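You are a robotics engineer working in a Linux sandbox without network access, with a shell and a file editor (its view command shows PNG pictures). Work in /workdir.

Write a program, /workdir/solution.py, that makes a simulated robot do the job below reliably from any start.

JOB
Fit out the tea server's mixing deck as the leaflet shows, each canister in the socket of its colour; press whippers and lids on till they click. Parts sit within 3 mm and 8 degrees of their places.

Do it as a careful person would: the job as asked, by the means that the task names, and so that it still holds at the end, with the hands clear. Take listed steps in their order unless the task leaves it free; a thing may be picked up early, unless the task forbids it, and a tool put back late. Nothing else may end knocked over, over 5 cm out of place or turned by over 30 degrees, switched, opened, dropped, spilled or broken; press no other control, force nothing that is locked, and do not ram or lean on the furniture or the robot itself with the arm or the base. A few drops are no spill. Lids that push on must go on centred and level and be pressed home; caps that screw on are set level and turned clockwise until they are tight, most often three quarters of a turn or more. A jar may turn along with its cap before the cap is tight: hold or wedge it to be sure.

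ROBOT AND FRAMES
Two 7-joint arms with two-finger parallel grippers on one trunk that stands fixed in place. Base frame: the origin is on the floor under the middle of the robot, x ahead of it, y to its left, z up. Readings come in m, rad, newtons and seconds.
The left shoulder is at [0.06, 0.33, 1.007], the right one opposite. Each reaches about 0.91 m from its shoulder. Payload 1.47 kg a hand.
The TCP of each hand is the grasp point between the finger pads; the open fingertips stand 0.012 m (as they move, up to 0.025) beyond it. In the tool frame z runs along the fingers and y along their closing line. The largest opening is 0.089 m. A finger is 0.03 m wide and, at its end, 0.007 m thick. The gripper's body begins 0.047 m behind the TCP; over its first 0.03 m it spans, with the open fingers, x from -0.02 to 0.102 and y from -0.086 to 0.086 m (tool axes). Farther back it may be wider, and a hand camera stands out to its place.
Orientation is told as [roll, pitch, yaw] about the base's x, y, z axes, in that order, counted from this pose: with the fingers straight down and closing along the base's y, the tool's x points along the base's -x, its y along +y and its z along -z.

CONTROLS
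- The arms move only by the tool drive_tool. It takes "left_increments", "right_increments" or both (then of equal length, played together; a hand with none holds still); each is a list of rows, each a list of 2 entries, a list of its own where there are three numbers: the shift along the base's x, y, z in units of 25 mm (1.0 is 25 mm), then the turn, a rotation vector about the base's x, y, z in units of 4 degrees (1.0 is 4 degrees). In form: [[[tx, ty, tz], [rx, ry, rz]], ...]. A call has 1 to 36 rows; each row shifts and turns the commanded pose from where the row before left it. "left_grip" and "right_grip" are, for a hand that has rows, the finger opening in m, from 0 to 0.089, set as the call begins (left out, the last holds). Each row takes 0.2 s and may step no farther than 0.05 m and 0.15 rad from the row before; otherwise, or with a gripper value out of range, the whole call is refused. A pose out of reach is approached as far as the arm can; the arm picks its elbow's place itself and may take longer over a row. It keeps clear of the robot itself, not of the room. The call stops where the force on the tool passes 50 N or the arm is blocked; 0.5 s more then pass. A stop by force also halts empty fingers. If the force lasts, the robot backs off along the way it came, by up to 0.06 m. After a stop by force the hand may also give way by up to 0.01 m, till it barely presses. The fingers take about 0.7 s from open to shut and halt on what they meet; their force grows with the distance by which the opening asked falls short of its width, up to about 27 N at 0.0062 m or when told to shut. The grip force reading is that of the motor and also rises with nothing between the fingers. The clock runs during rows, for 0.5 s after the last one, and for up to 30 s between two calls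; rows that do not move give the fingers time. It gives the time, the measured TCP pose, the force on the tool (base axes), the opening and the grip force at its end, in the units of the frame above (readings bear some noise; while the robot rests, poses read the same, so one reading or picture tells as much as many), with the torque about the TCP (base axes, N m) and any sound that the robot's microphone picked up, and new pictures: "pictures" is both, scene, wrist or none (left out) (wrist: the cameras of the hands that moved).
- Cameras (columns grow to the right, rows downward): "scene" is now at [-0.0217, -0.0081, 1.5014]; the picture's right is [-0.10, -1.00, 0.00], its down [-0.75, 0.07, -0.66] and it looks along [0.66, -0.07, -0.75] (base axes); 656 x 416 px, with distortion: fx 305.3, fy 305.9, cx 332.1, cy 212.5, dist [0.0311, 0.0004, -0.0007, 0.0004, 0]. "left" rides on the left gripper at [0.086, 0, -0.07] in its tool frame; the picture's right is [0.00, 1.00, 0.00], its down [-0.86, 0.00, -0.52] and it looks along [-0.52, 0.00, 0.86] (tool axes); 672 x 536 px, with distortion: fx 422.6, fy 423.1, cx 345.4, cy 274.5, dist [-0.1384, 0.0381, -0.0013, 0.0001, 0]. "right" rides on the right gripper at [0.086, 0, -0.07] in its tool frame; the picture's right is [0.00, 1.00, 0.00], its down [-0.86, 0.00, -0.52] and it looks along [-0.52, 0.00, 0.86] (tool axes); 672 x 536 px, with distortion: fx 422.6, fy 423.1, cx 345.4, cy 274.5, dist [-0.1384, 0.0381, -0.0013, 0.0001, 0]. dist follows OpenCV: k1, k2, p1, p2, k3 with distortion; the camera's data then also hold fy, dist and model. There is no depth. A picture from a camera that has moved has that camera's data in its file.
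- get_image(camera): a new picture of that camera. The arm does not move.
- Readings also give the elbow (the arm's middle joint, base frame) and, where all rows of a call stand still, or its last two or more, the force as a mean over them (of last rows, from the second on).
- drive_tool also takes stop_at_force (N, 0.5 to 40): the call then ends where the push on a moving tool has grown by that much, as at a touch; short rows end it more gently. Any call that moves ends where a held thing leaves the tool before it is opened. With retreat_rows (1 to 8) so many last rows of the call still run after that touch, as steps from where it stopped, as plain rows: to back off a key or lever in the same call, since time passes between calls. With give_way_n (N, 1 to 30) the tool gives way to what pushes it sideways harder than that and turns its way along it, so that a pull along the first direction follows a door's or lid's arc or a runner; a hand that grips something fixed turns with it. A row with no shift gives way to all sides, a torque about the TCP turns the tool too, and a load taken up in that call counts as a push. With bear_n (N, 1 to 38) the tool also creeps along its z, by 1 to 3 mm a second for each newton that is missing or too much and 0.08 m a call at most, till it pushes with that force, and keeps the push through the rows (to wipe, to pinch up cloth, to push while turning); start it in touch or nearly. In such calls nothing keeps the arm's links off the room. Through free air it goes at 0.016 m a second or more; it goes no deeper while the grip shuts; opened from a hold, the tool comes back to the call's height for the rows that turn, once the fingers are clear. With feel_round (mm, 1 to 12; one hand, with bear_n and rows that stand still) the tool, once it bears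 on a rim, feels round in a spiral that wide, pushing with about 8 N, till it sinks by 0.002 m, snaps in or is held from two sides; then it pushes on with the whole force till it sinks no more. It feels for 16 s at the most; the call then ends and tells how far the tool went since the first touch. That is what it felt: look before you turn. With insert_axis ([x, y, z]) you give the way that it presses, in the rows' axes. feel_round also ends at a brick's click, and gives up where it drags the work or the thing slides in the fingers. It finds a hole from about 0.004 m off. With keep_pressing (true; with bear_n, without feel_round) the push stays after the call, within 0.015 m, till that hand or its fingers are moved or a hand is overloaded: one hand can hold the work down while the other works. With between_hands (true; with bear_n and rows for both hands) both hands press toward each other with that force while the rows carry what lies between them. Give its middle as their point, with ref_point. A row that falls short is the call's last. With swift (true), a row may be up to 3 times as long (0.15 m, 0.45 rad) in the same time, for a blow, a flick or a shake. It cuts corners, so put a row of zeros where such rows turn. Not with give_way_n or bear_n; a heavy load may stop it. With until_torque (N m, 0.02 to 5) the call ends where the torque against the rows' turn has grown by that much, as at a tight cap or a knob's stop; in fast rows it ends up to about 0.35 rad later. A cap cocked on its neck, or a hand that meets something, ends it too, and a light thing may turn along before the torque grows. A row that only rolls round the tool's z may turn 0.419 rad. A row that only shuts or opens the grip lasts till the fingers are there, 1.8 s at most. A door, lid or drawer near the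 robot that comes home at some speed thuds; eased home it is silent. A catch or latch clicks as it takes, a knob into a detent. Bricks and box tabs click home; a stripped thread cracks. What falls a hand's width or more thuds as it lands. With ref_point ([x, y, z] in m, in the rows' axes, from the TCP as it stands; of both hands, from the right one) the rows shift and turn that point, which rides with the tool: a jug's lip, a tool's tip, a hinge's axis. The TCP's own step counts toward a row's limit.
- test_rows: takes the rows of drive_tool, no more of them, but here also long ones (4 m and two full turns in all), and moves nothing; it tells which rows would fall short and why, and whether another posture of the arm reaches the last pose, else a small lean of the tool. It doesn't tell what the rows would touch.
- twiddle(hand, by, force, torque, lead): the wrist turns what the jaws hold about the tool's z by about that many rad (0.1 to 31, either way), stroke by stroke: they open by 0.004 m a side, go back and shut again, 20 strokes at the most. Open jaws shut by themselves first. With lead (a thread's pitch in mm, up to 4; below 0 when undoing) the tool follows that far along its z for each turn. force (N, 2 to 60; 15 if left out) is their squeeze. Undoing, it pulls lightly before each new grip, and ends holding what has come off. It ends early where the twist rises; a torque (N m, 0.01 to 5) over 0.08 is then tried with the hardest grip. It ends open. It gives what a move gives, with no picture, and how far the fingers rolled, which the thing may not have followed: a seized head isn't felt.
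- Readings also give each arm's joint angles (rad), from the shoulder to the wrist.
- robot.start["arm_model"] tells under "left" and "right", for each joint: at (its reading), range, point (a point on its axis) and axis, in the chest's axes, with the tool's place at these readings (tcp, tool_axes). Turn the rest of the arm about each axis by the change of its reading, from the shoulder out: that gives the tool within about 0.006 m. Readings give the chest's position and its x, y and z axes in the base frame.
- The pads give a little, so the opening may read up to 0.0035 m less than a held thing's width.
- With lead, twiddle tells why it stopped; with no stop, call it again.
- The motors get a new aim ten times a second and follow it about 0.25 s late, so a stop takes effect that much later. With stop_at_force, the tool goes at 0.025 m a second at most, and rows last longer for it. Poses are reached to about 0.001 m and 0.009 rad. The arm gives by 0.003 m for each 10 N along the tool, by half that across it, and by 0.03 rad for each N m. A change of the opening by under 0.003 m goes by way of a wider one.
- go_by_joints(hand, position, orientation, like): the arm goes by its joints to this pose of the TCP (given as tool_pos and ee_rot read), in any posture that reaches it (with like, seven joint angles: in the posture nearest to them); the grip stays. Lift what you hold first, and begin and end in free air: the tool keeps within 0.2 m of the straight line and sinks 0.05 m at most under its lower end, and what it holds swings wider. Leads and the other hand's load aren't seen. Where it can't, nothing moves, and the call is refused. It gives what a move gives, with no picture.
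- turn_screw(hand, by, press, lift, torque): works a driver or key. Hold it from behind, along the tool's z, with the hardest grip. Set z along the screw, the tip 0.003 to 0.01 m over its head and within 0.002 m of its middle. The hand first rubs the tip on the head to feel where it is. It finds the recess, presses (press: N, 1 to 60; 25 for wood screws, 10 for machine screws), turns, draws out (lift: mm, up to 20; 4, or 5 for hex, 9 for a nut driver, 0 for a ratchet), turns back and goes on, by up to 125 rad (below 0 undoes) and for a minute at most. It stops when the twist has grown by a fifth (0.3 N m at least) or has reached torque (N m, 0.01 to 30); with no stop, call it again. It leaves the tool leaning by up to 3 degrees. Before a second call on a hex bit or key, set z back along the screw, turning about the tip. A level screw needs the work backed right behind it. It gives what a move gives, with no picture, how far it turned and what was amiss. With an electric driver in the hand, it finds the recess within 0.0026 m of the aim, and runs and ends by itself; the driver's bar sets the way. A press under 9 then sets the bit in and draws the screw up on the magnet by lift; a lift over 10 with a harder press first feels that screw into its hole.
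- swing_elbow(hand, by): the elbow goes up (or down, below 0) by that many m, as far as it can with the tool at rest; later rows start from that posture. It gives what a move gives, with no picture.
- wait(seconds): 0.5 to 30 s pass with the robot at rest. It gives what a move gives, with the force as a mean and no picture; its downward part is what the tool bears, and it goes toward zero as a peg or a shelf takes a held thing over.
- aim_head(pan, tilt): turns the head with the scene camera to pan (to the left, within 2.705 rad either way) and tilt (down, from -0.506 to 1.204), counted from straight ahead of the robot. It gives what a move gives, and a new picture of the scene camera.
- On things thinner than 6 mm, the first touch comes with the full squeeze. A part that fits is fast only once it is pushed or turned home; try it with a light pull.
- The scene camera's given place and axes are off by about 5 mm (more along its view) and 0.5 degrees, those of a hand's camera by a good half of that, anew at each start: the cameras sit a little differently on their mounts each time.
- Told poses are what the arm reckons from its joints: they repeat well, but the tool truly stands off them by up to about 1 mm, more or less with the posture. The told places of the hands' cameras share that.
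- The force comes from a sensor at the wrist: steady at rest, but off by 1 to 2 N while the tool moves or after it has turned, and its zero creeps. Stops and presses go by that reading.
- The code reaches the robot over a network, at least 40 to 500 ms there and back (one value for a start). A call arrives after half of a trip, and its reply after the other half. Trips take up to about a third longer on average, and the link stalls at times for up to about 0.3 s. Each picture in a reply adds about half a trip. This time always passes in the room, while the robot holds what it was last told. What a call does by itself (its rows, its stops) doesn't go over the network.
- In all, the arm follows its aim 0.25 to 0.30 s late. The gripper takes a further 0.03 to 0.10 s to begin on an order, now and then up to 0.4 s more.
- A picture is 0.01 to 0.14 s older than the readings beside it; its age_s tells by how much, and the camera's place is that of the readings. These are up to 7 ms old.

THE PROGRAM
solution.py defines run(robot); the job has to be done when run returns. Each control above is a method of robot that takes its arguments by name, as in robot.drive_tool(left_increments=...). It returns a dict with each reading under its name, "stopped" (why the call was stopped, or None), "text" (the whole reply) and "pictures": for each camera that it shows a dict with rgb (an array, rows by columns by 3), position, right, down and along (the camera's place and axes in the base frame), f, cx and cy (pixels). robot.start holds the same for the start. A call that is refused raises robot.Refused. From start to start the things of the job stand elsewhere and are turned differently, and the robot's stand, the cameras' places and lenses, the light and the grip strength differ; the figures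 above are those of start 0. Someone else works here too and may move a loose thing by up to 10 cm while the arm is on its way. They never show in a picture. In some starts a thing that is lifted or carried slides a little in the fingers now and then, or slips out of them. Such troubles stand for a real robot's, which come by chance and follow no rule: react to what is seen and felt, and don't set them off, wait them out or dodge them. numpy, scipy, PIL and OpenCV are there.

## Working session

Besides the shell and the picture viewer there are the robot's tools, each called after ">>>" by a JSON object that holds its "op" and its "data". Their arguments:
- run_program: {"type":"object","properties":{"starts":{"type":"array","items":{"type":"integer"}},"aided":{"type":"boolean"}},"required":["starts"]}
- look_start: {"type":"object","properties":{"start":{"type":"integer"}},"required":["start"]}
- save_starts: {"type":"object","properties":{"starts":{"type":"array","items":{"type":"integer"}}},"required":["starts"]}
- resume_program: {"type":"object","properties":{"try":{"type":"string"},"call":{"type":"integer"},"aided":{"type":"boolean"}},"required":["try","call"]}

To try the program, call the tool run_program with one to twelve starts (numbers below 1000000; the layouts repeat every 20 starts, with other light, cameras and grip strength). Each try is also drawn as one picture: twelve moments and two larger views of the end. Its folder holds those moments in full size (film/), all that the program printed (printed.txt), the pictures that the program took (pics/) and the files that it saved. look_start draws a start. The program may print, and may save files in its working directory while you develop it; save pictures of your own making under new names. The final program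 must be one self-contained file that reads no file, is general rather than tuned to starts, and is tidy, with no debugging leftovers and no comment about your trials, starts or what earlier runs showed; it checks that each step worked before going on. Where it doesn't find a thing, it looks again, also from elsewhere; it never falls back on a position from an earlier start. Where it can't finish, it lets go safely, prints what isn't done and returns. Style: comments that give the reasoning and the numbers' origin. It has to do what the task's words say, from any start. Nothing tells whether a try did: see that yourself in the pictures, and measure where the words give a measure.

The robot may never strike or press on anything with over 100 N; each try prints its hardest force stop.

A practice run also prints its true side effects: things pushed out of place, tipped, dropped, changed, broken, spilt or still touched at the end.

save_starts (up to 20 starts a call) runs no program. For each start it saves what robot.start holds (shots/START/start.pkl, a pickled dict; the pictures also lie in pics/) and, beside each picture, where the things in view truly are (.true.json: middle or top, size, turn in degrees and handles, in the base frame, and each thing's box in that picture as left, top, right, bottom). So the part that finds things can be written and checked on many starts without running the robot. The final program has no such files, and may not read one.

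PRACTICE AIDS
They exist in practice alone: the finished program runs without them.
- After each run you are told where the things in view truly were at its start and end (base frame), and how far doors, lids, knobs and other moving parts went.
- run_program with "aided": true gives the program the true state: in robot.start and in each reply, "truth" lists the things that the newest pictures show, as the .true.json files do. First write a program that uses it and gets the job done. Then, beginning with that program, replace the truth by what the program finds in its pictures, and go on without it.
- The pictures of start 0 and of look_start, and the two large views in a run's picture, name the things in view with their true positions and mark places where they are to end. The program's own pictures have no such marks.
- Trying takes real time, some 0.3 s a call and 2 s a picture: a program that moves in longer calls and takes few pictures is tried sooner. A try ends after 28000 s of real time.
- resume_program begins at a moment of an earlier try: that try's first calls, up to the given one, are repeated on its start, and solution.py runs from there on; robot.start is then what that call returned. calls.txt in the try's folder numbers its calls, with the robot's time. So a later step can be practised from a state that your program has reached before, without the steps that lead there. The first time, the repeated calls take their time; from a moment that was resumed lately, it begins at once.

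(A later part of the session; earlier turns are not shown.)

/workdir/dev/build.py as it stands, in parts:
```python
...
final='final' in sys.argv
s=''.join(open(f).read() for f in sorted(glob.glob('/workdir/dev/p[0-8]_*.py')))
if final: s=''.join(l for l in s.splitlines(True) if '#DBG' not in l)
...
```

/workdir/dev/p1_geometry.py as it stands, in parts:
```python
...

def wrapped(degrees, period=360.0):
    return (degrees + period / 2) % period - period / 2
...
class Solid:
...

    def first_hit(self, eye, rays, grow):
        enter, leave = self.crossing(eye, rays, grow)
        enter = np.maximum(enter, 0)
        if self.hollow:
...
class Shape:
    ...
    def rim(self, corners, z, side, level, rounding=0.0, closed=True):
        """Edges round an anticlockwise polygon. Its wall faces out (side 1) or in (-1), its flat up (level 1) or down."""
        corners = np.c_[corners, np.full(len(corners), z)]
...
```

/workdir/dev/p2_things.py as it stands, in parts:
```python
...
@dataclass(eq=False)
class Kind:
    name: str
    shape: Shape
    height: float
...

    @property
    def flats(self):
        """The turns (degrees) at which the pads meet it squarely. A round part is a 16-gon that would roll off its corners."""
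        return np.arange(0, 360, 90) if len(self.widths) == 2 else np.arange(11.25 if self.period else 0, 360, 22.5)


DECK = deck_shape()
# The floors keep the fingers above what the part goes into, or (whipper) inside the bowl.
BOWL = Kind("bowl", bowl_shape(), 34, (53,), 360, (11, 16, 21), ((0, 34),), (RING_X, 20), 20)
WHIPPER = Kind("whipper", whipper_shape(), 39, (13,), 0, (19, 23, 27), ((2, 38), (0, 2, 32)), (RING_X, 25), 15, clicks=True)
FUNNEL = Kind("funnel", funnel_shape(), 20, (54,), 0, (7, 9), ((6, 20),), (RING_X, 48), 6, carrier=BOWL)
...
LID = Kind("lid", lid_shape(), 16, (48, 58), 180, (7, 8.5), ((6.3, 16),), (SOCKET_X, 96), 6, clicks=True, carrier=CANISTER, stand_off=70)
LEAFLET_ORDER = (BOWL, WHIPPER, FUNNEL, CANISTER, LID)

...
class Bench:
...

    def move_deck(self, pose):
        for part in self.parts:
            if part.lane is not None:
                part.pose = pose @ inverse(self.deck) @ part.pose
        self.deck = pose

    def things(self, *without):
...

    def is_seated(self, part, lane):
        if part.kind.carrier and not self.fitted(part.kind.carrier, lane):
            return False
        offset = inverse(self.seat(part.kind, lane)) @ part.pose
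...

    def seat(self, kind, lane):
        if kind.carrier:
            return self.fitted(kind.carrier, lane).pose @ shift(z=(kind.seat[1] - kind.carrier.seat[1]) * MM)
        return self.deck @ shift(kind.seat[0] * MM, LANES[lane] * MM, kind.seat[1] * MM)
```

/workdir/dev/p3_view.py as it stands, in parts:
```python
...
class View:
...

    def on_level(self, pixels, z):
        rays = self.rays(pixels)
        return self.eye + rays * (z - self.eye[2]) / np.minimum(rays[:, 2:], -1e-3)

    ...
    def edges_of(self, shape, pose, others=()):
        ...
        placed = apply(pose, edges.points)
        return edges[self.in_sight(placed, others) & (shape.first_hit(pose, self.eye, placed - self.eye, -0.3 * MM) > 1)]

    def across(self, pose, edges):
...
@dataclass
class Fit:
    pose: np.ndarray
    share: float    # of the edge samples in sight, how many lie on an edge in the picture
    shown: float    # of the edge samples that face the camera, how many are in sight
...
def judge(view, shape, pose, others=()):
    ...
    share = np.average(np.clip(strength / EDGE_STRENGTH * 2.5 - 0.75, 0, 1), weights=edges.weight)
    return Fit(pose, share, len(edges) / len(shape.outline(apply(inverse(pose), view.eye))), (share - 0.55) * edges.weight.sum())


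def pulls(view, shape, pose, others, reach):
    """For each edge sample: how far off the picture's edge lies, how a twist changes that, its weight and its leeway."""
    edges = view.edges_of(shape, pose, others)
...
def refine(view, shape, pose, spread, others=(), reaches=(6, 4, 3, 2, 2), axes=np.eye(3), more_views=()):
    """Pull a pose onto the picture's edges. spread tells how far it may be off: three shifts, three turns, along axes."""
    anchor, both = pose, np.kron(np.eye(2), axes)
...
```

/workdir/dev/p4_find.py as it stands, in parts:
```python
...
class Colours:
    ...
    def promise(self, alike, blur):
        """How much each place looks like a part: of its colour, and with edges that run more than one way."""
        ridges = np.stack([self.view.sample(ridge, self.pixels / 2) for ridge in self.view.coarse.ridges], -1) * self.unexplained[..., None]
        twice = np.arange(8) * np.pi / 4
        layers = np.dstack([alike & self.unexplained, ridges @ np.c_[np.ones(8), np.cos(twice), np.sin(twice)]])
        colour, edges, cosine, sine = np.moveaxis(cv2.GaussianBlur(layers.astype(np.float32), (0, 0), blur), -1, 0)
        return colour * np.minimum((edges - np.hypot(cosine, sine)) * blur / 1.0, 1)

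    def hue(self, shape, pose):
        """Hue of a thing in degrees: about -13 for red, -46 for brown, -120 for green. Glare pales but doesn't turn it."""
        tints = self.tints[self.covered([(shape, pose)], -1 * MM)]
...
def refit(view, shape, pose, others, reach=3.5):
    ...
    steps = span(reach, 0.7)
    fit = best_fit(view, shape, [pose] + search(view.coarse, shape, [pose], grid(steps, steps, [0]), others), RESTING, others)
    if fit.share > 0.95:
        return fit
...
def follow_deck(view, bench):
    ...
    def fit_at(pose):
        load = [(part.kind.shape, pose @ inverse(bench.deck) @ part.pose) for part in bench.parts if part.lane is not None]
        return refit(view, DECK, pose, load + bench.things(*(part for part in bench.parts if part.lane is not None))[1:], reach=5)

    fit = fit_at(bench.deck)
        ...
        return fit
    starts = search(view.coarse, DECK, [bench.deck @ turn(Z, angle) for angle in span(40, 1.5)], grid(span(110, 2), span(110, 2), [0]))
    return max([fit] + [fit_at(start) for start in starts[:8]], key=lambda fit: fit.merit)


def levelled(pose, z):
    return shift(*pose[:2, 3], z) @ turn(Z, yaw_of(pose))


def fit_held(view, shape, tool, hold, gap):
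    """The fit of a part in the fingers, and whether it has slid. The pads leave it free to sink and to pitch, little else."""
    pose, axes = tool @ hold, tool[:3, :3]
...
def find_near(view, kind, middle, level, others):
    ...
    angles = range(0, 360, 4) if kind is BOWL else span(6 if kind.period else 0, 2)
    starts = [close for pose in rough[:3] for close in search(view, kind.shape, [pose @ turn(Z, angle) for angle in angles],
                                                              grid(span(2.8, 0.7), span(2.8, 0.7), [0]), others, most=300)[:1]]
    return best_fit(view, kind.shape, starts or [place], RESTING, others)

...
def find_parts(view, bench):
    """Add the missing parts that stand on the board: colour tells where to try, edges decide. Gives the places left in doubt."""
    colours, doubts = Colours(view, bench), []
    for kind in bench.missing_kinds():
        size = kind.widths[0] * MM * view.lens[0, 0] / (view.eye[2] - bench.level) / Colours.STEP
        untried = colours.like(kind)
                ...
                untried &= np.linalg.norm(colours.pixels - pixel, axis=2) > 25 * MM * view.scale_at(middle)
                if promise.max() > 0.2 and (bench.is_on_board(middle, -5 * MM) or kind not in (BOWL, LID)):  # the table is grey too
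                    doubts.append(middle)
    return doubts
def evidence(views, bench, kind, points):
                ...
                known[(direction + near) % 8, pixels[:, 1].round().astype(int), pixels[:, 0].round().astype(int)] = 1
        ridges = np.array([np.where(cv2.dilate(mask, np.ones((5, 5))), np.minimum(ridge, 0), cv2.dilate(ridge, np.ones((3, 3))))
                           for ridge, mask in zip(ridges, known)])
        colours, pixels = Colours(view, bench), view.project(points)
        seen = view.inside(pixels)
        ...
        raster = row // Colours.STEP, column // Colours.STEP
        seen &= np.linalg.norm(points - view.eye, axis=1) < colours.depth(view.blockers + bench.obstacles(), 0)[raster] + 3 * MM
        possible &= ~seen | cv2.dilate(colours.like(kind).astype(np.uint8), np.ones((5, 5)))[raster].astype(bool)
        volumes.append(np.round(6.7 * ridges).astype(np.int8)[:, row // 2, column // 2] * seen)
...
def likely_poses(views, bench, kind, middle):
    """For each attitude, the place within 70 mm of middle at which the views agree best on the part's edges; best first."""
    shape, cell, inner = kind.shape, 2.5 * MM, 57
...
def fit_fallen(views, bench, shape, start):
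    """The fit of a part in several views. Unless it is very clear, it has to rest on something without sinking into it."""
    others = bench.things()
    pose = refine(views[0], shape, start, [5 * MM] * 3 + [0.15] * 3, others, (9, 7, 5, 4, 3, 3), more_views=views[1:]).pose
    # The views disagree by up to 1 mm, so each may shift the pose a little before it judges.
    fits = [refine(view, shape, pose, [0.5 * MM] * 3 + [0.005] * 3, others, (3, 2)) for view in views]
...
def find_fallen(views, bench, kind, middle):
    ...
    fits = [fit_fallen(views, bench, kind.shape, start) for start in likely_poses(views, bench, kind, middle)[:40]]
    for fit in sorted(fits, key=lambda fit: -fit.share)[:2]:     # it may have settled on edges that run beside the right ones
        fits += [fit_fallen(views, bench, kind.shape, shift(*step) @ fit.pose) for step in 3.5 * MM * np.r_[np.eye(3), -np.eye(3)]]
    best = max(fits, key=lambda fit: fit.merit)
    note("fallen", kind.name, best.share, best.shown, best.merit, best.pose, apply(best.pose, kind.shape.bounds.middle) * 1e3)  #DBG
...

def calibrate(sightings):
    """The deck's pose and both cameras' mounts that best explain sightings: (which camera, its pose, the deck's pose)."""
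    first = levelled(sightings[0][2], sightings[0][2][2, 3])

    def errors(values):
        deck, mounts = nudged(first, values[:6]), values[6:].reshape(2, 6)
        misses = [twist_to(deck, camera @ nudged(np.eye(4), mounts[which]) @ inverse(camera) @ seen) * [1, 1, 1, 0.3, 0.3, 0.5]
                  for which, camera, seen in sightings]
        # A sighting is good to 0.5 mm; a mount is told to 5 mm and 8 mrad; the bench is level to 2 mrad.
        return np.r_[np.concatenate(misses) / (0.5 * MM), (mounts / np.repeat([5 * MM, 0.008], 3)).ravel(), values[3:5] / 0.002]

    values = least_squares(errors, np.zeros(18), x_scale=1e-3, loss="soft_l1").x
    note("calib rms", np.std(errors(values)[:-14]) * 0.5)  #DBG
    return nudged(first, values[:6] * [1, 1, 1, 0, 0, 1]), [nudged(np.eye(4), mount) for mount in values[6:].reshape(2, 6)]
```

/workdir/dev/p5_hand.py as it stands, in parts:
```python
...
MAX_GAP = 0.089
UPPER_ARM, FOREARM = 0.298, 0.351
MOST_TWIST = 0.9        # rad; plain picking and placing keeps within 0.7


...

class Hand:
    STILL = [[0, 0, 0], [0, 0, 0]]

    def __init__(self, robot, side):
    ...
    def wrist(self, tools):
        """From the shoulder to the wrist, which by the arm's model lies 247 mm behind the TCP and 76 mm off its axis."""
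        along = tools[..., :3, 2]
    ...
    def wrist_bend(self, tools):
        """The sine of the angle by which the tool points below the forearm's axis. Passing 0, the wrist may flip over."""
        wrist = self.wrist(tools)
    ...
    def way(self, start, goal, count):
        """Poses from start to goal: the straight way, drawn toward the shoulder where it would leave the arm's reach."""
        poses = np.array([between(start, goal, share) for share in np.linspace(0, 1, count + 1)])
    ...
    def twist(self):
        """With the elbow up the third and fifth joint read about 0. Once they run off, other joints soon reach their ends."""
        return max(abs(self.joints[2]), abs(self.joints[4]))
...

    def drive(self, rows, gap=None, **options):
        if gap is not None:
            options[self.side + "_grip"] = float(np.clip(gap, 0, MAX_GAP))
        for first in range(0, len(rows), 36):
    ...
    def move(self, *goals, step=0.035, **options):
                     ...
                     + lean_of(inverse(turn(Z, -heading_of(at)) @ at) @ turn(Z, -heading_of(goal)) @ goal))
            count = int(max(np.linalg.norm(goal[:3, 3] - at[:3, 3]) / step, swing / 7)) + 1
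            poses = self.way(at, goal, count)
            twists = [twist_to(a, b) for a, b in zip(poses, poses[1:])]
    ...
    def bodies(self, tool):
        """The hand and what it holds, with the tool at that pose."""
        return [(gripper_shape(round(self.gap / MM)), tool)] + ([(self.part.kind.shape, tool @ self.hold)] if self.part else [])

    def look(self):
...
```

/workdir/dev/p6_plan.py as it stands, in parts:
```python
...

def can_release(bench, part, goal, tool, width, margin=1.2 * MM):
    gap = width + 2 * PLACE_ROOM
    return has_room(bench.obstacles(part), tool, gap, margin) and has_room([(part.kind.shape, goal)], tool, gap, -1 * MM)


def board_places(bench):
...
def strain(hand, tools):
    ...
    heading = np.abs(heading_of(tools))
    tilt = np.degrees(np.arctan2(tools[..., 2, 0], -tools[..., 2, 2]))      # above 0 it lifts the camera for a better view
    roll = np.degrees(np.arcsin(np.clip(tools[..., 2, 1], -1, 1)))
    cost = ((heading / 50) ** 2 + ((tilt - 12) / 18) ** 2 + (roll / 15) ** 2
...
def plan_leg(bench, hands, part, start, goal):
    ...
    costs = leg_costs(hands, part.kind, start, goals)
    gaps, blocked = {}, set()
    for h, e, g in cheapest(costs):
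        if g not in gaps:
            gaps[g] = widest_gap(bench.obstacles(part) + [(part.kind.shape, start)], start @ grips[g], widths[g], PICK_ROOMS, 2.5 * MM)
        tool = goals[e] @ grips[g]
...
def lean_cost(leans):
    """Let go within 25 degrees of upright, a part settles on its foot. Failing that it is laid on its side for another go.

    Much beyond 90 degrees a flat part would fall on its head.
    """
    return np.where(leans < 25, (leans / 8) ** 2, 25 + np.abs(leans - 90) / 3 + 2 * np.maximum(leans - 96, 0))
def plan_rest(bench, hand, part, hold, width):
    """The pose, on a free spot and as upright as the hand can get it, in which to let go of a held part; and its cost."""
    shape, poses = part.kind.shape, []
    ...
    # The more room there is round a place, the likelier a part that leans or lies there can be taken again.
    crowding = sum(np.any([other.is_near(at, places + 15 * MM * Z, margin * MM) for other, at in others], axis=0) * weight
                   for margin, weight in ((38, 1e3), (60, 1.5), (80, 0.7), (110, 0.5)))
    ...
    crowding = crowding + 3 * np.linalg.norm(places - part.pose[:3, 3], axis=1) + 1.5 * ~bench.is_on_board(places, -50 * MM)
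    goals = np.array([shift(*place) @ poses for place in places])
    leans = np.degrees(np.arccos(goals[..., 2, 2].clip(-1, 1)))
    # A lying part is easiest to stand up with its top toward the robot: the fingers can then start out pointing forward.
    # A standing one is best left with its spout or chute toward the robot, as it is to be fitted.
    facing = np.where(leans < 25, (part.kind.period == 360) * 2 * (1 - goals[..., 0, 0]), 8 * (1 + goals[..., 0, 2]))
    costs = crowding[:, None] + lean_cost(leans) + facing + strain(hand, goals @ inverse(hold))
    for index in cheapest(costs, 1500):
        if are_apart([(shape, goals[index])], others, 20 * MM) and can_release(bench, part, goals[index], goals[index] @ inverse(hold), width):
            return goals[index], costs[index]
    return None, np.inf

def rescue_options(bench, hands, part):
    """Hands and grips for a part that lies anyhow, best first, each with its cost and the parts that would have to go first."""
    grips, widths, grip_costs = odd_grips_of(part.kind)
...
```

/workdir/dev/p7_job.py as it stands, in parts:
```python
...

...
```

```bash
cd /workdir/dev && mkdir -p old/c6 && cp p*.py old/c6/ && cat > p0_head.py <<'E'
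"""Fits out the tea server's mixing deck in the leaflet's order: bowls, whippers, funnels, canisters, lids.

Seeing: every thing has a model of boxes and cylinders. Colour tells where to try a model, and its edges are
then pulled onto the picture's. Looks at the deck from several sides calibrate the hands' cameras first.

Fitting: the parts have about 1 mm of play, no more than the arm's own error. So a held part and its place are
measured in one and the same picture, just before the part goes straight down under a force limit. It counts as
fitted when it has gone deep enough, or has clicked, and a further picture shows it there.

Trouble: a step that fails its check raises Trouble. The hand is then emptied, everything is looked for anew,
a fallen part is stood up again, and the job goes on from what is still to be done.

Lengths are in m and angles in degrees, unless a comment says otherwise.
"""
E
cat > /tmp/e8.py <<'E'
import sys; sys.path.insert(0,'/workdir/dev')
from ed import *
f='p1_geometry.py'
sub(f,'"""Edges round an anticlockwise polygon. Its wall faces out (side 1) or in (-1), its flat up (level 1) or down."""','"""Edges round an anticlockwise polygon. Its wall faces out or in (side), its flat up or down (level)."""')
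sub(f,'''    def first_hit(self, eye, rays, grow):
        enter''','''    def first_hit(self, eye, rays, grow):
        """The t at which each ray first meets the solid; infinite where it misses."""
        enter''')
f='p2_things.py'
sub(f,'"""The turns (degrees) at which the pads meet it squarely. A round part is a 16-gon that would roll off its corners."""','"""The turns at which the pads meet it squarely. A round part is a 16-gon that would roll off its corners."""')
cut(f,'BOWL = Kind(','LEAFLET_ORDER =','''BOWL = Kind("bowl", bowl_shape(), height=34, widths=(53,), period=360, floors=(11, 16, 21),
            waists=((0, 34),), seat=(RING_X, 20), lead=20)
WHIPPER = Kind("whipper", whipper_shape(), height=39, widths=(13,), period=0, floors=(19, 23, 27),
               waists=((2, 38), (0, 2, 32)), seat=(RING_X, 25), lead=15, clicks=True)
FUNNEL = Kind("funnel", funnel_shape(), height=20, widths=(54,), period=0, floors=(7, 9),
              waists=((6, 20),), seat=(RING_X, 48), lead=6, carrier=BOWL)
CANISTER = Kind("canister", canister_shape(), height=82, widths=(48, 58), period=360, floors=(46, 54, 62),
                waists=((0, 80),), seat=(SOCKET_X, 20), lead=9)
LID = Kind("lid", lid_shape(), height=16, widths=(48, 58), period=180, floors=(7, 8.5),
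           waists=((6.3, 16),), seat=(SOCKET_X, 96), lead=6, clicks=True, carrier=CANISTER, stand_off=70)
''')
sub(f,'''class Kind:
    name''','''class Kind:
    """What parts of one sort have in common; lengths in mm."""
    name''')
sub(f,'''    def move_deck(self, pose):
        for part in self.parts:
            if part.lane is not None:
                part.pose = pose @ inverse(self.deck) @ part.pose
        self.deck = pose
''','''    @property
    def load(self):
        """The parts that are fitted."""
        return [part for part in self.parts if part.lane is not None]

    def move_deck(self, pose):
        for part in self.load:
            part.pose = pose @ inverse(self.deck) @ part.pose
        self.deck = pose
''')
sub(f,'''    def is_seated(self, part, lane):
''','''    def is_seated(self, part, lane):
        """The job allows 3 mm; the rest of that is left for the picture's error."""
''')
sub(f,'''    def seat(self, kind, lane):
''','''    def seat(self, kind, lane):
        """The pose of a fitted part."""
''')
f='p3_view.py'
sub(f,'''        return edges[self.in_sight(placed, others) & (shape.first_hit(pose, self.eye, placed - self.eye, -0.3 * MM) > 1)]
''','''        before_itself = shape.first_hit(pose, self.eye, placed - self.eye, -0.3 * MM) > 1
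        return edges[self.in_sight(placed, others) & before_itself]
''')
sub(f,'''    return Fit(pose, share, len(edges) / len(shape.outline(apply(inverse(pose), view.eye))), (share - 0.55) * edges.weight.sum())
''','''    shown = len(edges) / len(shape.outline(apply(inverse(pose), view.eye)))
    return Fit(pose, share, shown, (share - 0.55) * edges.weight.sum())
''')
sub(f,'"""For each edge sample: how far off the picture\'s edge lies, how a twist changes that, its weight and its leeway."""','"""For each edge sample: how far off the picture\'s edge lies, how a twist changes that, weight and leeway."""')
sub(f,'"""Pull a pose onto the picture\'s edges. spread tells how far it may be off: three shifts, three turns, along axes."""','''"""Pull a pose onto the picture's edges, which are sought within each of reaches (px) in turn.

    spread tells how far the pose may be off: three shifts (m) and three turns (rad), along axes.
    """''')
sub(f,'''class Fit:
''','''class Fit:
    """A right pose has a share of 0.8 or more; a wrong one, among other things' edges, about 0.5."""
''')
sub(f,'''    def on_level(self, pixels, z):
''','''    def on_level(self, pixels, z):
        """The points at height z that these pixels show."""
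''')
f='p4_find.py'
sub(f,'''        ridges = np.stack([self.view.sample(ridge, self.pixels / 2) for ridge in self.view.coarse.ridges], -1) * self.unexplained[..., None]
        twice = np.arange(8) * np.pi / 4
''','''        ridges = np.stack([self.view.sample(ridge, self.pixels / 2) for ridge in self.view.coarse.ridges], -1)
        ridges, twice = ridges * self.unexplained[..., None], np.arange(8) * np.pi / 4
''')
sub(f,"* blur / 1.0, 1)","* blur, 1)")
sub(f,'"""Hue of a thing in degrees: about -13 for red, -46 for brown, -120 for green. Glare pales but doesn\'t turn it."""','"""A thing\'s hue: about -13 for red, -46 for brown, -120 for green. Glare pales a colour but keeps its hue."""')
sub(f,'''    fit = best_fit(view, shape, [pose] + search(view.coarse, shape, [pose], grid(steps, steps, [0]), others), RESTING, others)
''','''    starts = [pose] + search(view.coarse, shape, [pose], grid(steps, steps, [0]), others)
    fit = best_fit(view, shape, starts, RESTING, others)
''')
sub(f,'''        load = [(part.kind.shape, pose @ inverse(bench.deck) @ part.pose) for part in bench.parts if part.lane is not None]
        return refit(view, DECK, pose, load + bench.things(*(part for part in bench.parts if part.lane is not None))[1:], reach=5)
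''','''        load = [(part.kind.shape, pose @ inverse(bench.deck) @ part.pose) for part in bench.load]
        return refit(view, DECK, pose, load + bench.things(*bench.load)[1:], reach=5)
''')
sub(f,'''    starts = search(view.coarse, DECK, [bench.deck @ turn(Z, angle) for angle in span(40, 1.5)], grid(span(110, 2), span(110, 2), [0]))
''','''    poses = [bench.deck @ turn(Z, angle) for angle in span(40, 1.5)]
    starts = search(view.coarse, DECK, poses, grid(span(110, 2), span(110, 2), [0]))
''')
sub(f,'''def levelled(pose, z):
    return shift(*pose[:2, 3], z) @ turn(Z, yaw_of(pose))


''','')
sub('p1_geometry.py','def wrapped(','''def levelled(pose, z):
    """The pose stood upright at height z."""
    return shift(*pose[:2, 3], z) @ turn(Z, yaw_of(pose))


def wrapped(''')
sub(f,'"""The fit of a part in the fingers, and whether it has slid. The pads leave it free to sink and to pitch, little else."""','"""The fit of a part in the fingers, and whether it has slid. The pads let it sink and pitch, little else."""')
sub(f,'''    starts = [close for pose in rough[:3] for close in search(view, kind.shape, [pose @ turn(Z, angle) for angle in angles],
                                                              grid(span(2.8, 0.7), span(2.8, 0.7), [0]), others, most=300)[:1]]
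''','''    shifts, starts = grid(span(2.8, 0.7), span(2.8, 0.7), [0]), []
    for pose in rough[:3]:
        starts += search(view, kind.shape, [pose @ turn(Z, angle) for angle in angles], shifts, others, most=300)[:1]
''')
sub(f,'"""Add the missing parts that stand on the board: colour tells where to try, edges decide. Gives the places left in doubt."""','''"""Add the missing parts that stand on the board: colour tells where to try, edges decide.

    Gives the places that are left in doubt.
    """''')
sub(f,'''                if promise.max() > 0.2 and (bench.is_on_board(middle, -5 * MM) or kind not in (BOWL, LID)):  # the table is grey too
''','''                # Beside the board, grey is the table's colour.
                if promise.max() > 0.2 and (bench.is_on_board(middle, -5 * MM) or kind not in (BOWL, LID)):
''')
sub(f,'''        ridges = np.array([np.where(cv2.dilate(mask, np.ones((5, 5))), np.minimum(ridge, 0), cv2.dilate(ridge, np.ones((3, 3))))
                           for ridge, mask in zip(ridges, known)])
''','''        # The edges of known things speak for nothing new.
        ridges = np.array([np.where(cv2.dilate(mask, np.ones((5, 5))), np.minimum(ridge, 0),
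                                    cv2.dilate(ridge, np.ones((3, 3)))) for ridge, mask in zip(ridges, known)])
''')
sub(f,'''        seen &= np.linalg.norm(points - view.eye, axis=1) < colours.depth(view.blockers + bench.obstacles(), 0)[raster] + 3 * MM
''','''        depth = colours.depth(view.blockers + bench.obstacles(), 0)[raster]
        seen &= np.linalg.norm(points - view.eye, axis=1) < depth + 3 * MM
''')
sub(f,'"""For each attitude, the place within 70 mm of middle at which the views agree best on the part\'s edges; best first."""','"""For each attitude, the place within 70 mm of middle where the views agree best on the edges; best first."""')
sub(f,'"""The fit of a part in several views. Unless it is very clear, it has to rest on something without sinking into it."""','"""The fit of a part in several views. Unless very clear, it has to rest on something and not sink into it."""')
sub(f,'''    others = bench.things()
    pose = refine(views[0], shape, start, [5 * MM] * 3 + [0.15] * 3, others, (9, 7, 5, 4, 3, 3), more_views=views[1:]).pose
''','''    others, spread = bench.things(), [5 * MM] * 3 + [0.15] * 3
    pose = refine(views[0], shape, start, spread, others, (9, 7, 5, 4, 3, 3), more_views=views[1:]).pose
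''')
sub(f,'''    for fit in sorted(fits, key=lambda fit: -fit.share)[:2]:     # it may have settled on edges that run beside the right ones
        fits += [fit_fallen(views, bench, kind.shape, shift(*step) @ fit.pose) for step in 3.5 * MM * np.r_[np.eye(3), -np.eye(3)]]
''','''    # A fit may have settled on edges that run beside the right ones.
    fits += [fit_fallen(views, bench, kind.shape, shift(*step) @ fit.pose)
             for fit in sorted(fits, key=lambda fit: -fit.share)[:2] for step in 3.5 * MM * np.array([X, Y, Z, -X, -Y, -Z])]
''')
cut(f,'def calibrate(',None,'''def calibrate(sightings):
    """The deck's pose and both cameras' mounts that best explain sightings: (camera, its pose, the deck's pose)."""
    first = levelled(sightings[0][2], sightings[0][2][2, 3])

    def errors(values):
        deck, mounts = nudged(first, values[:6]), values[6:].reshape(2, 6)
        misses = [twist_to(deck, camera @ nudged(np.eye(4), mounts[which]) @ inverse(camera) @ seen)
                  for which, camera, seen in sightings]
        # A sighting is good to 0.5 mm; a mount is told to 5 mm and 8 mrad; the bench is level to 2 mrad.
        return np.r_[(np.array(misses) * [1, 1, 1, 0.3, 0.3, 0.5] / (0.5 * MM)).ravel(),
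                     (mounts / np.repeat([5 * MM, 0.008], 3)).ravel(), values[3:5] / 0.002]

    values = least_squares(errors, np.zeros(18), x_scale=1e-3, loss="soft_l1").x
    note("calib rms", np.std(errors(values)[:-14]) * 0.5)  #DBG
    mounts = [nudged(np.eye(4), mount) for mount in values[6:].reshape(2, 6)]
    return nudged(first, values[:6] * [1, 1, 1, 0, 0, 1]), mounts
''')
f='p5_hand.py'
sub(f,'''UPPER_ARM, FOREARM = 0.298, 0.351
MOST_TWIST = 0.9        # rad; plain picking and placing keeps within 0.7
''','''UPPER_ARM, FOREARM = 0.298, 0.351       # by the arm's model
MOST_TWIST = 0.9                        # rad; reaching across the board with the elbow up takes 0.7 at most
''')
sub(f,'"""From the shoulder to the wrist, which by the arm\'s model lies 247 mm behind the TCP and 76 mm off its axis."""','"""From the shoulder to the wrist, which the arm\'s model has 247 mm behind the TCP and 76 mm off its axis."""')
sub(f,'"""The sine of the angle by which the tool points below the forearm\'s axis. Passing 0, the wrist may flip over."""','"""The sine of the angle by which the tool points below the forearm\'s axis. At 0 the wrist may flip over."""')
sub(f,'"""Poses from start to goal: the straight way, drawn toward the shoulder where it would leave the arm\'s reach."""','"""Poses on the straight way from start to goal, drawn toward the shoulder where they would be out of reach."""')
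sub(f,'"""With the elbow up the third and fifth joint read about 0. Once they run off, other joints soon reach their ends."""','"""With the elbow up the third and fifth joint read about 0. If they run off, others soon reach their ends."""')
sub(f,'''        return [(gripper_shape(round(self.gap / MM)), tool)] + ([(self.part.kind.shape, tool @ self.hold)] if self.part else [])
''','''        held = [(self.part.kind.shape, tool @ self.hold)] if self.part else []
        return [(gripper_shape(round(self.gap / MM)), tool)] + held
''')
sub(f,'''class Hand:
''','''class Hand:
    """One arm with its gripper and camera."""
''')
sub(f,'''    def drive(self, rows, gap=None, **options):
''','''    def drive(self, rows, gap=None, **options):
        """Play rows. Fingers that have closed further on the way have lost their part."""
''')
sub(f,'''            count = int(max(np.linalg.norm(goal[:3, 3] - at[:3, 3]) / step, swing / 7)) + 1
''','''            count = int(max(np.linalg.norm(goal[:3, 3] - at[:3, 3]) / step, swing / 7)) + 1     # a row may turn by 8.6
''')
f='p6_plan.py'
sub(f,'''def can_release(bench, part, goal, tool, width, margin=1.2 * MM):
    gap = width + 2 * PLACE_ROOM
    return has_room(bench.obstacles(part), tool, gap, margin) and has_room([(part.kind.shape, goal)], tool, gap, -1 * MM)
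''','''def can_release(bench, part, goal, tool, width, margin=1.2 * MM):
    """Whether the fingers can open and leave once the part is at goal."""
    gap, itself = width + 2 * PLACE_ROOM, [(part.kind.shape, goal)]
    return has_room(bench.obstacles(part), tool, gap, margin) and has_room(itself, tool, gap, -1 * MM)
''')
sub(f,'''    tilt = np.degrees(np.arctan2(tools[..., 2, 0], -tools[..., 2, 2]))      # above 0 it lifts the camera for a better view
''','''    tilt = np.degrees(np.arctan2(tools[..., 2, 0], -tools[..., 2, 2]))      # a little lifts the camera for a better view
''')
sub(f,"# a little lifts the camera for a better view","# a little gives the camera a better view")
sub(f,'''    gaps, blocked = {}, set()
''','''    obstacles, gaps, blocked = bench.obstacles(part) + [(part.kind.shape, start)], {}, set()
''')
sub(f,"widest_gap(bench.obstacles(part) + [(part.kind.shape, start)], start @ grips[g]","widest_gap(obstacles, start @ grips[g]")
sub(f,'''    """Let go within 25 degrees of upright, a part settles on its foot. Failing that it is laid on its side for another go.

    Much beyond 90 degrees a flat part would fall on its head.
''','''    """Let go within 25 degrees of upright, a part settles on its foot.

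    Failing that it is laid on its side for another go; much beyond 90 degrees a flat part would fall on its head.
''')
sub(f,'"""The pose, on a free spot and as upright as the hand can get it, in which to let go of a held part; and its cost."""','"""The pose in which to let go of a held part, on a free spot and as upright as can be; and its cost."""')
cut(f,'    crowding = sum(np.any(','    goals = np.array([shift(*place)','''    crowding = 3 * np.linalg.norm(places - part.pose[:3, 3], axis=1) + 1.5 * ~bench.is_on_board(places, -50 * MM)
    for margin, weight in ((38, 1e3), (60, 1.5), (80, 0.7), (110, 0.5)):
        crowding += weight * np.any([other.is_near(at, places + 15 * MM * Z, margin * MM) for other, at in others], 0)
    for stray in bench.strays():
        crowding += 10 * (stray is not part) * (np.linalg.norm(places - stray.pose[:3, 3], axis=1) < 0.15)
''')
sub(f,'''    # A lying part is easiest to stand up with its top toward the robot: the fingers can then start out pointing forward.
    # A standing one is best left with its spout or chute toward the robot, as it is to be fitted.
''','''    # A standing part is best left with its spout or chute toward the robot, as it is to be fitted. A lying one is
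    # easiest to stand up with its top toward the robot: the fingers can then start out pointing forward.
''')
sub(f,'''        if are_apart([(shape, goals[index])], others, 20 * MM) and can_release(bench, part, goals[index], goals[index] @ inverse(hold), width):
            return goals[index], costs[index]
''','''        goal = goals[index]
        if are_apart([(shape, goal)], others, 20 * MM) and can_release(bench, part, goal, goal @ inverse(hold), width):
            return goal, costs[index]
''')
sub(f,'"""Hands and grips for a part that lies anyhow, best first, each with its cost and the parts that would have to go first."""','"""Hands and grips for a part that lies anyhow, best first, each with its cost and the parts in its way."""')
sub(f,'''    costs = np.array([strain(hand, tools) for hand in hands]) + np.where(lowest > bench.level - 9 * MM, grip_costs, np.inf)
''','''    grip_costs[lowest <= bench.level - 9 * MM] = np.inf     # the fingers would be in the table
    costs = np.array([strain(hand, tools) for hand in hands]) + grip_costs
''')
sub(f,'''    blocked = np.any([shape.is_near(pose, clouds, 1.2 * MM).any(1) for shape, pose in bench.obstacles(*movable)], axis=0)
''','''    blocked = np.any([shape.is_near(pose, clouds, 1.2 * MM).any(1) for shape, pose in bench.obstacles(*movable)], 0)
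''')
sub(f,'"""A leg that takes a part, however it lies, to a free spot, or else one that takes away what hems it in; or None."""','"""A leg that takes a part, however it lies, to a free spot, or else takes away what hems it in; or None."""')
f='p7_job.py'
sub(f,"MOST_TROUBLES, MOST_STEPS = 20, 110\n","MOST_TROUBLES, MOST_STEPS = 20, 110     # with no trouble the job takes 20 steps\n")
sub(f,"# no longer so after each step of the leaflet, and after anything may have fallen","# not after a step of the leaflet, or after anything may have fallen")
sub(f,"# a joint at its end would turn the tool off its way, so it first gets well clear","# a joint at its end would turn the tool off its way, so it first gets clear")
sub(f,'"""Look at the deck from several sides; that shows how the cameras sit on their mounts, and the sockets\' hues."""','"""Look at the deck from several sides. That shows how the cameras truly sit, and the sockets\' hues."""')
sub(f,'''        socket_floor = Shape(Solid([-24, -20, -5], [24, 20, 1]))
''','''        socket_floor = Shape(Solid([-24, -20, -5], [24, 20, 1]))
        stands = ((-10, 170, 0, 30), (-15, 150, -45, 20), (-45, 135, 0, 0), (-35, 135, 60, 15), (0, 130, 20, 38))
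''')
sub(f,"for x, z, yaw, tilt in ((-10, 170, 0, 30), (-15, 150, -45, 20), (-45, 135, 0, 0), (-35, 135, 60, 15), (0, 130, 20, 38)):","for x, z, yaw, tilt in stands:")
sub(f,'''                    colours = Colours(view, Bench(fit.pose))
                    hues.append([colours.hue(socket_floor, Bench(fit.pose).seat(CANISTER, lane)) for lane in range(len(LANES))])
''','''                    seen = Bench(fit.pose)
                    colours = Colours(view, seen)
                    hues.append([colours.hue(socket_floor, seen.seat(CANISTER, lane)) for lane in range(len(LANES))])
''')
sub(f,'"""Follow the loose parts that the picture shows well; forget those that fit worse than share. Tells if any did."""','"""Follow the loose parts that the picture shows well; forget any that fit worse than share, and tell so."""')
cut(f,'    def examine(self','    def take_stock','''    def examine(self, point):
        """Look at a place from four sides for missing parts, however they lie."""
        bench, views = self.bench, []
        target = shift(*point[:2], bench.level + 35 * MM)
        # The camera looks back at 31 degrees to the fingers, so tilted far they show the near side.
        for heading, *tilts in ((0, 45, 10, -5), (70, 0, 50, 5), (0, 0, 30, 5), (-70, 0, 50, 5)):
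            tools = [target @ turn(Z, heading) @ turn(Y, -tilt) @ UPRIGHT @ shift(z=-0.12 / np.cos(np.radians(tilt)))
                     for tilt in range(*tilts)]
            tools = [tool for tool in tools if max(hand.ease(tool) for hand in self.hands) > 0.015]
            if tools:
                views.append(self.survey(self.above(tools[0], 25 * MM)))
        note("examine", point * 1e3, len(views))  #DBG
        note_truth(self, self.bench.missing_kinds()[0])  #DBG
        for kind in bench.missing_kinds() if len(views) > 1 else []:
            while bench.missing(kind) and (pose := find_fallen(views, bench, kind, point)) is not None:
                hue = np.nanmedian([Colours(view, bench).hue(kind.shape, pose) for view in views])
                bench.parts.append(Part(kind, levelled(pose, bench.level) if bench.stands(pose) else pose, hue))

''')
sub(f,'"""Look round from above until every part is known; after trouble at the point near first, and from more sides."""','"""Look round from above until every part is known; after trouble, at near first and from more sides."""')
sub(f,'''        places = [(-75, -250), (-75, 250), (-40, 0), (-130, -150), (-130, 150), (-20, -380), (-20, 380), (-150, -330), (-150, 330)]
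''','''        # The first three pictures cover the board; the others show it, and the table beside it, from elsewhere.
        places = [(-75, -250), (-75, 250), (-40, 0),
                  (-130, -150), (-130, 150), (-20, -380), (-20, 380), (-150, -330), (-150, 330)]
''')
sub(f,'''            places = [(min(x - 45, -30), y)] + sorted(places, key=lambda place: np.hypot(place[0] + 45 - x, place[1] - y))
''','''            places.sort(key=lambda place: np.hypot(place[0] + 45 - x, place[1] - y))
            places.insert(0, (min(x - 45, -30), y))
''')
sub(f,'"""A part counts as fitted once a picture shows it in its place with the fingers off it, or it has clicked there."""','"""A part counts as fitted once it has clicked, or a picture shows it in its place with the fingers off it."""')
sub(f,'''        for part in bench.parts:
            if part.lane is not None and not bench.is_pinned(part):
''','''        for part in bench.load:
            if not bench.is_pinned(part):
''')
sub(f,'''                starts = search(view, shape, [seat @ turn(Z, angle) for angle in span(14 if part.kind is BOWL else 0, 2)],
                                grid(span(2.5, 0.5), span(2.5, 0.5), [0]), others, most=400)
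''','''                poses = [seat @ turn(Z, angle) for angle in span(14 if part.kind is BOWL else 0, 2)]
                starts = search(view, shape, poses, grid(span(2.5, 0.5), span(2.5, 0.5), [0]), others, most=400)
''')
sub(f,'"""Hover over the part\'s place, with part and place measured in one picture. Gives the tool pose that seats it."""','"""Hover at the part\'s place and measure both in one picture. Gives the tool pose that seats the part."""')
sub(f,'''        self.hand.move(shift(z=self.hand.aim[2, 3] - tool[2, 3]) @ tool, shift(z=-10 * MM) @ tool, step=0.0025, stop_at_force=3)
''','''        over = shift(z=self.hand.aim[2, 3] - tool[2, 3]) @ tool
        self.hand.move(over, shift(z=-10 * MM) @ tool, step=0.0025, stop_at_force=3)
''')
sub(f,'''    def pick(self, leg):
''','''    def pick(self, leg):
        """Take a part. It is measured from above, and again between the open fingers, as it may have been moved."""
''')
sub(f,'''    def insert(self, lane, goal):
''','''    def insert(self, lane, goal):
        """Put the held part into its place; where it catches, lift it and measure again."""
''')
sub(f,'''    def set_down(self, goal):
''','''    def set_down(self, goal):
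        """Stand the held part on the board, for another grip to take over."""
''')
sub(f,'''    def candidates(self, kind, lane):
''','''    def candidates(self, kind, lane):
        """The loose parts that may go into a lane."""
''')
E
python3 /tmp/e8.py && python3 build.py final && awk 'length>120 {print FNR": "$0}' ../solution.py; grep -n -iE "trial|start [0-9]|earlier run|debug|note\(" ../solution.py; python3 build.py
```

```text
1863 lines
933:              for fit in sorted(fits, key=lambda fit: -fit.share)[:2] for step in 3.5 * MM * np.array([X, Y, Z, -X, -Y, -Z])]
1972 lines
```

```bash
cd /workdir; awk 'length>120{print FILENAME": "FNR": "$0}' dev/p[0-9]_*.py; grep -n "STAGING" dev/*.py; wc -l dev/p[0-9]_*.py; cat dev/build.py
```

```text
dev/p4_find.py: 106:     note("held", still.share, twist_to(hold, inverse(tool) @ still.pose) * 1e3, slid.share, twist_to(hold, inverse(tool) @ slid.pose) * 1e3)  #DBG
dev/p4_find.py: 154:             note("find", kind.name, promise.max(), middle * 1e3, fit.share, fit.shown, colours.like(kind)[inside].sum() / (inside.sum() + 1), fit.pose)  #DBG
dev/p4_find.py: 249:              for fit in sorted(fits, key=lambda fit: -fit.share)[:2] for step in 3.5 * MM * np.array([X, Y, Z, -X, -Y, -Z])]
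dev/p4_find.py: 251:     note("fallen", kind.name, best.share, best.shown, best.merit, best.pose, apply(best.pose, kind.shape.bounds.middle) * 1e3)  #DBG
dev/p7_job.py: 245:                 note("inspect", part.kind.name, part.lane, fit.share, fit.shown, turned, twist_to(part.pose, fit.pose)[:3] * 1e3)  #DBG
dev/p7_job.py: 396:         note("== rescue", leg.part.kind.name, leg.hand.side, leg.cost, leg.gap * 1e3, leg.part.pose @ leg.grip, leg.goal @ leg.grip, leg.goal)  #DBG
dev/p7_job.py: 425:         note("==", kind.name, lane, leg.hand.side, leg.cost, leg.gap * 1e3, leg.part.pose @ leg.grip, leg.goal @ leg.grip)  #DBG
dev/p9_debug.py: 11:             if v[2, 2] < -0.3 and abs(v[2, 1]) < .3: out.append(f"<{v[0,3]*1e3:.0f} {v[1,3]*1e3:.0f} {v[2,3]*1e3:.0f} h{heading_of(v):.0f} t{180-lean_of(v):.0f}>")
dev/p9_debug.py: 47:     e = dict(call=CALLS[0], side=hand.side, n=STATE["n"][hand.side] - 1, pic={k: v for k, v in view.picture.items() if k != "rgb"}, cam=view.pose, tool=hand.pose, gap=hand.gap, deck=b.deck, parts=[(p.kind.name, p.pose, p.lane) for p in b.parts], index=b.parts.index(hand.part) if hand.part in b.parts else None, truth=STATE["last"].get("truth"))
dev/p9_debug.py: 57:         r = dict(r); r["pictures"] = {k: {a: b for a, b in p.items() if a != "rgb"} for k, p in r.get("pictures", {}).items()}
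dev/p9_debug.py: 64:                 extra = [[[0, 0, 0.2], [float(a), float(b), 0]] for a, b in [RNG.uniform([-1.2, -1.9], [1.2, 0])] * 5] if tip else []
dev/p9_debug.py: 67:                 call(**{key: (rows[k:k + 2] if not tip else []) + [Hand.STILL] * 2, grip: min(hand.gap + RNG.uniform(0.004, 0.02), MAX_GAP)})
dev/p9_debug.py: 72:             if r.get("heard") or (r.get("stopped") and "as much as was asked" not in r["stopped"]): note("!!", r.get("heard"), (r.get("stopped") or "")[:160])
dev/p9_debug.py: 78:     return Part(k, shift(*t["centre"][:2], .75) @ turn(Z, t["yaw"] + 90) @ shift({BOWL: .009, CANISTER: .0255}.get(k, 0)))
dev/p9_debug.py:17:STAGING = True
dev/p9_debug.py:22:    if not (STAGING and FLIPS.get(kind) == lane): return False
dev/p9_debug.py:39:    if STAGING and PLAN.get(kind) == lane:
    14 dev/p0_head.py
   258 dev/p1_geometry.py
   203 dev/p2_things.py
   212 dev/p3_view.py
   270 dev/p4_find.py
   187 dev/p5_hand.py
   259 dev/p6_plan.py
   491 dev/p7_job.py
    78 dev/p9_debug.py
  1972 total
import sys,glob,re
final='final' in sys.argv
s=''.join(open(f).read() for f in sorted(glob.glob('/workdir/dev/p[0-8]_*.py')))
if final: s=''.join(l for l in s.splitlines(True) if '#DBG' not in l)
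else: s+=open('/workdir/dev/p9_debug.py').read()
open('/workdir/solution.py','w').write(s); compile(s,'solution.py','exec'); print(len(s.splitlines()),'lines')
```

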